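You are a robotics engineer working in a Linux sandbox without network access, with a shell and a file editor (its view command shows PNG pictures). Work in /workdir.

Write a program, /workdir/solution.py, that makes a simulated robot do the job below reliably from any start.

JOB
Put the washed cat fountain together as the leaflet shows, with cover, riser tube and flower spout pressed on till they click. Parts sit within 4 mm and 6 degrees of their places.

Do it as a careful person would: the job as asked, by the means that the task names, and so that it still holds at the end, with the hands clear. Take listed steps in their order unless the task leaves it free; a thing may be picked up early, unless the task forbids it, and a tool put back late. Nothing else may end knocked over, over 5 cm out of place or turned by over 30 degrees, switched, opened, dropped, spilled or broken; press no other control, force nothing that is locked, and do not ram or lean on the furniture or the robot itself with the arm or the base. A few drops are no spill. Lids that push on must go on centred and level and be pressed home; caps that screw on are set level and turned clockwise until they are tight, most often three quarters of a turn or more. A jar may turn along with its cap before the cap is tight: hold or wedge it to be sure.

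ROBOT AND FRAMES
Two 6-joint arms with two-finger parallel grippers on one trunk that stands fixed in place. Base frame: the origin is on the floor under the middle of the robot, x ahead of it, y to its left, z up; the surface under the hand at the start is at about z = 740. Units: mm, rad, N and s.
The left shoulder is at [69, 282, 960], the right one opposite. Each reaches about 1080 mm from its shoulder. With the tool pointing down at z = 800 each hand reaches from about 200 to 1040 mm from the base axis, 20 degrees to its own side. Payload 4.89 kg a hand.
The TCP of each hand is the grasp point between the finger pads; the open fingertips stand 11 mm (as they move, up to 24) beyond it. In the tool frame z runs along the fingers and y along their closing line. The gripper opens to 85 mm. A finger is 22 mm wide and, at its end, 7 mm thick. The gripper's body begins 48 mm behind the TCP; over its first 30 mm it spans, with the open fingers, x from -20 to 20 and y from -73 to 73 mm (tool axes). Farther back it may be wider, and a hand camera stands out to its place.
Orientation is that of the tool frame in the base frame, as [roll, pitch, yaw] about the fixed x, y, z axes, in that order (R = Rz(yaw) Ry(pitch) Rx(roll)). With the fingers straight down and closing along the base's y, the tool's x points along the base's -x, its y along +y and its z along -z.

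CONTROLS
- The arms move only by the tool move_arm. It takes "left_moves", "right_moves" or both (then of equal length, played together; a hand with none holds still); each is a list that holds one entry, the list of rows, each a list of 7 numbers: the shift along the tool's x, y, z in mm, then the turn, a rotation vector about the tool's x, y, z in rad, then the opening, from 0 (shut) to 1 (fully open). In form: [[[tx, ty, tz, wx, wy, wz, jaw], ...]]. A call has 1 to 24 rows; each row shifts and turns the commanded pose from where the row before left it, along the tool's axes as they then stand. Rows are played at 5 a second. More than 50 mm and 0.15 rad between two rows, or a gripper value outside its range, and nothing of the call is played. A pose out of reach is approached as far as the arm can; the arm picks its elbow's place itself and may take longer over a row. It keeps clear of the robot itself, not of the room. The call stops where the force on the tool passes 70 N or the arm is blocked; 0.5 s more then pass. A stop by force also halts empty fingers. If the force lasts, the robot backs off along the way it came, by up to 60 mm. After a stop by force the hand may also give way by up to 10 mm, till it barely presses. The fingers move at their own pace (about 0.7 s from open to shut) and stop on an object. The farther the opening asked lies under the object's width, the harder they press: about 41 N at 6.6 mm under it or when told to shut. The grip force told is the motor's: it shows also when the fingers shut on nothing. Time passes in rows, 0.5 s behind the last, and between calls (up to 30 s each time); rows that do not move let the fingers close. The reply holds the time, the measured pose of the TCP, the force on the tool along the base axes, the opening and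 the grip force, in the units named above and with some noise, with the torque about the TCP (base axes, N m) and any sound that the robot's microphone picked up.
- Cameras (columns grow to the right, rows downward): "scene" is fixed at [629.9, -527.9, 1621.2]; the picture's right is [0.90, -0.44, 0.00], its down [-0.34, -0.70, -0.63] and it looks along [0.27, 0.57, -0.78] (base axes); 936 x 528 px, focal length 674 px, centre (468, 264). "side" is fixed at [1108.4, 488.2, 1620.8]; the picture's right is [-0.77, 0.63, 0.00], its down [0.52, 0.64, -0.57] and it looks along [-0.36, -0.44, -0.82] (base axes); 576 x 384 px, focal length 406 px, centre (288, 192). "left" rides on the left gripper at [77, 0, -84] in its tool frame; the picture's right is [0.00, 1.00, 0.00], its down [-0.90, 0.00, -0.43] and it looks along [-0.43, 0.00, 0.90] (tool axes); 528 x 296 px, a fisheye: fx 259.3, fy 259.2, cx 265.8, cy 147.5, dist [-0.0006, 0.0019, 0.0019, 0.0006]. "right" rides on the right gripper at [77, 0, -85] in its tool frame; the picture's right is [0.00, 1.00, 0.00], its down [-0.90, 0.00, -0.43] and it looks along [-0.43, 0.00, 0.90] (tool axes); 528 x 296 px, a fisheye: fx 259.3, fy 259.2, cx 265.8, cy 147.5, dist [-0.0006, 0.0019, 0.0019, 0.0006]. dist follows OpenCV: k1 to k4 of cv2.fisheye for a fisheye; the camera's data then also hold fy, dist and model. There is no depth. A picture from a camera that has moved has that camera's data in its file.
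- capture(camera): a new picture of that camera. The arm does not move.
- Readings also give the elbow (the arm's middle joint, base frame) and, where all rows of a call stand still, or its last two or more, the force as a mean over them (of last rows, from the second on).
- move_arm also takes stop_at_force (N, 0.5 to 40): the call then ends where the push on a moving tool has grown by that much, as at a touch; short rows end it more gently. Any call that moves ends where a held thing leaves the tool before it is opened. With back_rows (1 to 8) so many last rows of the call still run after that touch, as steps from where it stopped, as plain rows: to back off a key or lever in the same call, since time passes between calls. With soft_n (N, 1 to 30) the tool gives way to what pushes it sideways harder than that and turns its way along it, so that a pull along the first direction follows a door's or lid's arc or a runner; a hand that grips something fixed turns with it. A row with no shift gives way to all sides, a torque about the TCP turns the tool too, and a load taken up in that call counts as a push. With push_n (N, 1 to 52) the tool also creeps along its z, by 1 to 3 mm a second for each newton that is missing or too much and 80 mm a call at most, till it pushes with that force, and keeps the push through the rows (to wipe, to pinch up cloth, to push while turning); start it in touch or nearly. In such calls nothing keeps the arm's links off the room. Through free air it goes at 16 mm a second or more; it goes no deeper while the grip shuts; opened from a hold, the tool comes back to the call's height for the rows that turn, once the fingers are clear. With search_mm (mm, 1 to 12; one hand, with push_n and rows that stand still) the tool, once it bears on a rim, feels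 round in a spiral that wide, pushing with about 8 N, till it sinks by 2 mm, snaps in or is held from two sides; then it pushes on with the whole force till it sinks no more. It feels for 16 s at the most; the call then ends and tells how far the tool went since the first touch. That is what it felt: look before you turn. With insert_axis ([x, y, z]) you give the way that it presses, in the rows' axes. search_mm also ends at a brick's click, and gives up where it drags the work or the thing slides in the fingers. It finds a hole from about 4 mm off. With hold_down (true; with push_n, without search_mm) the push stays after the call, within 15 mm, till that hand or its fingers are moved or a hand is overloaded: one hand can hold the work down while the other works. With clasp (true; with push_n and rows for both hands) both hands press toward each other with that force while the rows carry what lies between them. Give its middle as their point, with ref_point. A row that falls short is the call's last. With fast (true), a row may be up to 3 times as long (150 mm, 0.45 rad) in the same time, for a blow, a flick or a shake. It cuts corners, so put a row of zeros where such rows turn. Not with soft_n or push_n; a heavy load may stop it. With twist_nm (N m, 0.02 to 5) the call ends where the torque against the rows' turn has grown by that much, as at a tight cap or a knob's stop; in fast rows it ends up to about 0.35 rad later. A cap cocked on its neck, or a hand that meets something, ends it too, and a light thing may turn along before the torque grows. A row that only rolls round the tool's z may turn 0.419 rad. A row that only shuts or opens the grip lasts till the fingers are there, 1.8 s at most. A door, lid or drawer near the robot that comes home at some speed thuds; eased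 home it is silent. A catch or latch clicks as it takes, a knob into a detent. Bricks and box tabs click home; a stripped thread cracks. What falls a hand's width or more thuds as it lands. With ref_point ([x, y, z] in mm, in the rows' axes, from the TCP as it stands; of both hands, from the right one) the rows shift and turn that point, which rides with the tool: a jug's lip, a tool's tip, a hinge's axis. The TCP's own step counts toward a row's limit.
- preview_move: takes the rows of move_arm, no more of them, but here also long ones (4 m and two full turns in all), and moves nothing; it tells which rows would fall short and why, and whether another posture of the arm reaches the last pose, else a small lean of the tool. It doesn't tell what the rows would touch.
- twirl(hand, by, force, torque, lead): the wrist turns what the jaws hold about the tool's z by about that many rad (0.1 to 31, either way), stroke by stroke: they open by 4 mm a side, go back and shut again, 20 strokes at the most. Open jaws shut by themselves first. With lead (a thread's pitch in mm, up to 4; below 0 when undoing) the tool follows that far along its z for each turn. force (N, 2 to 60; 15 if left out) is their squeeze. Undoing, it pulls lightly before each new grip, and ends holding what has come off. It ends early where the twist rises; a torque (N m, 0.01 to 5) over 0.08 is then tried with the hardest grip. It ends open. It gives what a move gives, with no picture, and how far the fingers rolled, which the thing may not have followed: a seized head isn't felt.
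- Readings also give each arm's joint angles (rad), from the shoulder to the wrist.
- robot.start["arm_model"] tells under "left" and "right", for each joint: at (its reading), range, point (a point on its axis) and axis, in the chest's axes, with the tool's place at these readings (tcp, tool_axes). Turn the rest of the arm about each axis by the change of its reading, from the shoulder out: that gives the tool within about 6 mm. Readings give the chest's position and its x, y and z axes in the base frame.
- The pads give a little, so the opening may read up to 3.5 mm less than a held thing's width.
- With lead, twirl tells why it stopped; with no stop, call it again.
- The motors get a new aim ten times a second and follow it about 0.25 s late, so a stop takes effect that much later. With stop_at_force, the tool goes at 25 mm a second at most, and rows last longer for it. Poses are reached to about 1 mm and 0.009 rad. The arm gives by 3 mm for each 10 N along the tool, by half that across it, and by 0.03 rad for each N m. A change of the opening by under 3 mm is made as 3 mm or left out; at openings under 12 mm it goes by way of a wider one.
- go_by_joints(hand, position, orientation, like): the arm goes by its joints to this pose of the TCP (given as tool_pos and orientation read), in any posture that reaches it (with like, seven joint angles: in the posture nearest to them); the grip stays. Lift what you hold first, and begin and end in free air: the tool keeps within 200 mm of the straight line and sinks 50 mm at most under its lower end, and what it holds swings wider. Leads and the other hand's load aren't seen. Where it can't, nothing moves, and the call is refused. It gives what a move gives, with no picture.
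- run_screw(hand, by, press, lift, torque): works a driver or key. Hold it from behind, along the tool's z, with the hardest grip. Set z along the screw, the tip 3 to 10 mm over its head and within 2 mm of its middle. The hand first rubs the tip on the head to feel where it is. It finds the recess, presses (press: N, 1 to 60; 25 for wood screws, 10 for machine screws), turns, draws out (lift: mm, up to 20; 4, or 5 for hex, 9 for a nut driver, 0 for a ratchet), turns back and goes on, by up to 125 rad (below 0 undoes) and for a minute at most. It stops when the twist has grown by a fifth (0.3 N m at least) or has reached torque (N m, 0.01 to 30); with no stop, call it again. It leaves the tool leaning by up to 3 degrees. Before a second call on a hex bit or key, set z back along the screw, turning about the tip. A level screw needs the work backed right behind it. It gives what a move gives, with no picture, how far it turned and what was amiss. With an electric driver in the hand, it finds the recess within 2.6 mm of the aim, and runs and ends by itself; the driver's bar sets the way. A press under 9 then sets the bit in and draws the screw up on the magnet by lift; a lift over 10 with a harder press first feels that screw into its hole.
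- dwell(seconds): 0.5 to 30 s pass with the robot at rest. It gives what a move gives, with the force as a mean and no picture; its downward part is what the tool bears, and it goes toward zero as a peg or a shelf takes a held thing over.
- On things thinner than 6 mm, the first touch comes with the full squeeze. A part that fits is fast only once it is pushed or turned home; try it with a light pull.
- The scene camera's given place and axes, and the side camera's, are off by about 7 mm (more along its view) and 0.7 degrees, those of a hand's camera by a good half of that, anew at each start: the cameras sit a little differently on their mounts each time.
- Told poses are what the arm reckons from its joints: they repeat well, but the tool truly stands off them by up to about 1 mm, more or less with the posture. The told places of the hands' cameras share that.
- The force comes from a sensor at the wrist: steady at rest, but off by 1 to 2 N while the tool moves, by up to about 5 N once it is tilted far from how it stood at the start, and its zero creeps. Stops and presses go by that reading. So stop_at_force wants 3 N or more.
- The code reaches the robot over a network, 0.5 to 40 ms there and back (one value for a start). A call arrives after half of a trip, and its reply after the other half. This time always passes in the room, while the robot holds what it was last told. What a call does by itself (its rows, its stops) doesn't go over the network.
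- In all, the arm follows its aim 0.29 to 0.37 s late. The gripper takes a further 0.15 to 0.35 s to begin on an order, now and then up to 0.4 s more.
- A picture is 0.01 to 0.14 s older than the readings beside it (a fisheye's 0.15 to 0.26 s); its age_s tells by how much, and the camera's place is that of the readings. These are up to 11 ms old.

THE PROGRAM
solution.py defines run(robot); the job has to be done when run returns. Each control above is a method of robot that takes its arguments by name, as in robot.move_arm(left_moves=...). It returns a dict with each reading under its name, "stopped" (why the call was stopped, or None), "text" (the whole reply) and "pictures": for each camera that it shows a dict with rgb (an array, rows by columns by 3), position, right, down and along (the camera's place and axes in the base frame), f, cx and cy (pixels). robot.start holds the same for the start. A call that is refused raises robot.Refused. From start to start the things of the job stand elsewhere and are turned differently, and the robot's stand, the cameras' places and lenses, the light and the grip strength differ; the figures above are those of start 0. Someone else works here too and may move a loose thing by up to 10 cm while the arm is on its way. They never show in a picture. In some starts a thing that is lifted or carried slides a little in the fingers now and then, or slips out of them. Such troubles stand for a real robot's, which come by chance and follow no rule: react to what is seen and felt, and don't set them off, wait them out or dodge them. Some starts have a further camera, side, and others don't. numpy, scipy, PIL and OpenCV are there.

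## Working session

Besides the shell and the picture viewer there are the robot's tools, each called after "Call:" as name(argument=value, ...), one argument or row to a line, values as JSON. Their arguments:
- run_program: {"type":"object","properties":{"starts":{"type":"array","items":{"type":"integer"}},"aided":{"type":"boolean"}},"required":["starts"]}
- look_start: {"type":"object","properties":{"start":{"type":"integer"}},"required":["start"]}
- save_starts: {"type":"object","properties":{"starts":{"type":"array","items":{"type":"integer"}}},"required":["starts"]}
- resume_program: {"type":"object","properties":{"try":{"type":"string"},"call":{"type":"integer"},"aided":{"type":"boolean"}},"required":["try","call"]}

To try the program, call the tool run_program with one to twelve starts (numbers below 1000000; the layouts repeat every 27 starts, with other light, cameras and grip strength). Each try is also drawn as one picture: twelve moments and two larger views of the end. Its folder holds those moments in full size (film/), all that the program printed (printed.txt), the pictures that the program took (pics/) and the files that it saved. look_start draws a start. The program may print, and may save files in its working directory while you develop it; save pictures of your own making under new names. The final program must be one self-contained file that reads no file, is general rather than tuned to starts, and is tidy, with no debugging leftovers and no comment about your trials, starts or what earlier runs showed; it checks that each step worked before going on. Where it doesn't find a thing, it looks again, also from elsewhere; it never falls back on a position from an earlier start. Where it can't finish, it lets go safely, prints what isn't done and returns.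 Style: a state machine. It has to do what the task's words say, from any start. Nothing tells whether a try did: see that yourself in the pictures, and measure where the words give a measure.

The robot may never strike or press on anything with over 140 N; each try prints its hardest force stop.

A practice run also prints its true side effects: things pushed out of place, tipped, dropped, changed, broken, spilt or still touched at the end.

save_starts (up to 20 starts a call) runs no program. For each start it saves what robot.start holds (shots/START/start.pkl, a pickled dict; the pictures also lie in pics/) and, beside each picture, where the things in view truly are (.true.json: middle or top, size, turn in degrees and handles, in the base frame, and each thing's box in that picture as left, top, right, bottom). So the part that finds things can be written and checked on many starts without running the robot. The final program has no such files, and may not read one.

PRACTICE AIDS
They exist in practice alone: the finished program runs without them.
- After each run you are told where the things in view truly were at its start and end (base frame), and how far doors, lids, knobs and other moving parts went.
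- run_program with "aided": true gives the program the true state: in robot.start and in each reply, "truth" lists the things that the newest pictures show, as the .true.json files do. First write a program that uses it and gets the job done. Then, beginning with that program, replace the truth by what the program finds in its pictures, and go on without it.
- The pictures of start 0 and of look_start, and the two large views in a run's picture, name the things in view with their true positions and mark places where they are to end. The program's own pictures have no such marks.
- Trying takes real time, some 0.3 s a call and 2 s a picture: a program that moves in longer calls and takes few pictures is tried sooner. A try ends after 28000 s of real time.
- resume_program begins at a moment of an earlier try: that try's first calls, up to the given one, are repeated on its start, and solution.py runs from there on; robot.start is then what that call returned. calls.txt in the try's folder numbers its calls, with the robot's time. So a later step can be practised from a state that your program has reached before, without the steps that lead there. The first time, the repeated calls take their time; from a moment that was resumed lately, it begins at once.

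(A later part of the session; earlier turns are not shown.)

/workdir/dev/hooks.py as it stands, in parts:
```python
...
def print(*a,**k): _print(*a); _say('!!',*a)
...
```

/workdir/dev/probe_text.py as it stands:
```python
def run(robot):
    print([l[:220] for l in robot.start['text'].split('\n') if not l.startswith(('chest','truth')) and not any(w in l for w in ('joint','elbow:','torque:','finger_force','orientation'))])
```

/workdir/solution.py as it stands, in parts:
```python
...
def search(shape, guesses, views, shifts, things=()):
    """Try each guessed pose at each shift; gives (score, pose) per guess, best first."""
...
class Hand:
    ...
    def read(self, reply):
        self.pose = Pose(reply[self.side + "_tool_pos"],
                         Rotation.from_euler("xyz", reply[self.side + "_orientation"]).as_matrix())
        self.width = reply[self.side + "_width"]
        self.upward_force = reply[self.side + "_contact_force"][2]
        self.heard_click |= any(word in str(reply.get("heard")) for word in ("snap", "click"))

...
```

Call:
resume_program(
  try="040_start76",
  call=210,
)

```text
start 76: the program ran to its end; ended at 447 s after 0 calls; force stops 0; side effects: spring spout is still touched; picture: runs/045_start76/film.png
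truly, at the start (base frame, mm): fountain basin middle [875.0, -3.0, 779.0], turned 93.0 degrees; fountain pump middle [926.0, -214.0, 764.0], turned -65.0 degrees; pump impeller middle [891.0, -344.0, 765.0], turned 141.0 degrees; drinking dish middle [833.0, 264.0, 767.0], turned 136.0 degrees; carbon filter ring middle [707.0, -202.0, 758.0], turned -59.0 degrees; impeller cover middle [838.0, -170.0, 762.0], turned 93.0 degrees; riser tube middle [895.0, -159.0, 758.0], turned -33.0 degrees; flower spout middle [657.0, -286.0, 763.0], turned 101.0 degrees; cat fountain leaflet middle [533.0, -19.0, 873.0], turned 93.0 degrees; drying board middle [811.0, -6.0, 749.0], turned 93.0 degrees
truly, at the end (base frame, mm): fountain basin middle [876.0, -3.0, 779.0], turned 93.0 degrees; drinking dish middle [878.0, -3.0, 817.0], turned 136.0 degrees; carbon filter ring middle [878.0, -3.0, 811.0], turned 37.0 degrees; riser tube middle [878.0, -3.0, 827.0], turned 73.0 degrees; flower spout middle [657.0, -286.0, 763.0], turned 101.0 degrees; cat fountain leaflet middle [533.0, -19.0, 873.0], turned 93.0 degrees; drying board middle [811.0, -6.0, 749.0], turned 93.0 degrees
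['t: 447.1', 'left_tool_pos: [499.5, 449.0, 1071.8]', 'left_contact_force: [0.2, -0.2, -0.6]', 'left_mean force: [0.0, 0.01, -0.72]', 'left_width: 39.2', 'right_tool_pos: [657.4, -289.7, 777.7]', 'right_contact_force: [-0.6, -0.1, 0.3]', 'right_mean force: [-0.51, -0.2, 0.3]', 'right_width: 50.0']
```

```bash
cd /workdir; cp dev/final_040.txt solution.py; md5sum solution.py
```

```text
dc04b7c277af0055ddb11dd2ea84b256  solution.py
```

```bash
cd /workdir; cp dev/probe_text.py solution.py; python - <<'E'
import re,glob,numpy as np,collections
F=collections.defaultdict(list); early=n=0
for f in glob.glob('runs/0[23]*/log.txt'):
    st=''
    for l in open(f):
        m=re.match(r'([A-Z_]+) \[(.*?)\]',l)
        if m: st=m[0]
        m=re.search(r"stop_at_force.* p \[(.*?)\] F \[(.*?)\]",l)
        if m and st.startswith('INSERT'):
            F[st].append(np.linalg.norm(np.array(m[2].split(),float)))
            if 'ring' in st: n+=1; early+=float(m[1].split()[2])>838
for k,v in F.items(): print(k,len(v),np.percentile(v,[50,90,100]).round())
print('ring stopped high',early,'of',n)
E
grep -l "the hardest at" runs/0[123]*/log.txt
```

```text
INSERT [pump] 63 [1. 2. 4.]
INSERT [impeller] 70 [1. 4. 6.]
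INSERT [cover] 64 [2. 3. 5.]
INSERT [riser tube] 73 [3. 5. 9.]
INSERT [dish] 66 [1. 2. 3.]
INSERT [filter ring] 62 [1. 2. 3.]
INSERT [flower spout] 59 [1. 2. 3.]
ring stopped high 5 of 62
runs/028_start18/log.txt
```

Call:
resume_program(
  try="040_start76",
  call=198,
)

```text
start 76: the program ran to its end; ended at 424 s after 0 calls; force stops 0; side effects: spring filter is still touched; picture: runs/046_start76/film.png
truly, at the start (base frame, mm): fountain basin middle [875.0, -3.0, 779.0], turned 93.0 degrees; fountain pump middle [926.0, -214.0, 764.0], turned -65.0 degrees; pump impeller middle [891.0, -344.0, 765.0], turned 141.0 degrees; drinking dish middle [833.0, 264.0, 767.0], turned 136.0 degrees; carbon filter ring middle [707.0, -202.0, 758.0], turned -59.0 degrees; impeller cover middle [838.0, -170.0, 762.0], turned 93.0 degrees; riser tube middle [895.0, -159.0, 758.0], turned -33.0 degrees; flower spout middle [657.0, -286.0, 763.0], turned 101.0 degrees; cat fountain leaflet middle [533.0, -19.0, 873.0], turned 93.0 degrees; drying board middle [811.0, -6.0, 749.0], turned 93.0 degrees
truly, at the end (base frame, mm): fountain basin middle [876.0, -3.0, 779.0], turned 93.0 degrees; drinking dish middle [878.0, -3.0, 817.0], turned 136.0 degrees; carbon filter ring middle [878.0, -2.0, 812.0], turned 40.0 degrees; riser tube middle [878.0, -3.0, 827.0], turned 73.0 degrees; flower spout middle [657.0, -286.0, 763.0], turned 101.0 degrees; drying board middle [811.0, -6.0, 749.0], turned 93.0 degrees; cat fountain leaflet middle [533.0, -19.0, 873.0], turned 93.0 degrees
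['t: 424.3', 'left_tool_pos: [499.1, 448.8, 1072.2]', 'left_contact_force: [0.4, -0.4, -0.3]', 'left_mean force: [0.39, -0.81, -0.19]', 'left_width: 39.2', 'right_tool_pos: [876.8, -3.4, 827.9]', 'right_contact_force: [-3.2, -1.7, 8.2]', 'right_mean force: [-0.79, -0.3, 1.76]', 'right_width: 56.0']
```

```bash
cd /workdir; cp dev/final_040.txt solution.py; md5sum solution.py
```

```text
dc04b7c277af0055ddb11dd2ea84b256  solution.py
```

```bash
cd /workdir && md5sum solution.py dev/final_040.txt && wc -l solution.py && python -c "import ast;ast.parse(open('solution.py').read());print('parses')" && grep -nE "open\(|truth|pickle|imwrite|np\.load|np\.save|^import|^from" solution.py; ls
```

```text
dc04b7c277af0055ddb11dd2ea84b256  solution.py
dc04b7c277af0055ddb11dd2ea84b256  dev/final_040.txt
1897 solution.py
parses
2:import copy
3:import math
4:from dataclasses import dataclass
5:from functools import cache, cached_property
6:from itertools import product
8:import cv2
9:import numpy as np
10:from scipy.spatial.transform import Rotation
data
dev
pics
runs
shots
solution.py
start0
v
```

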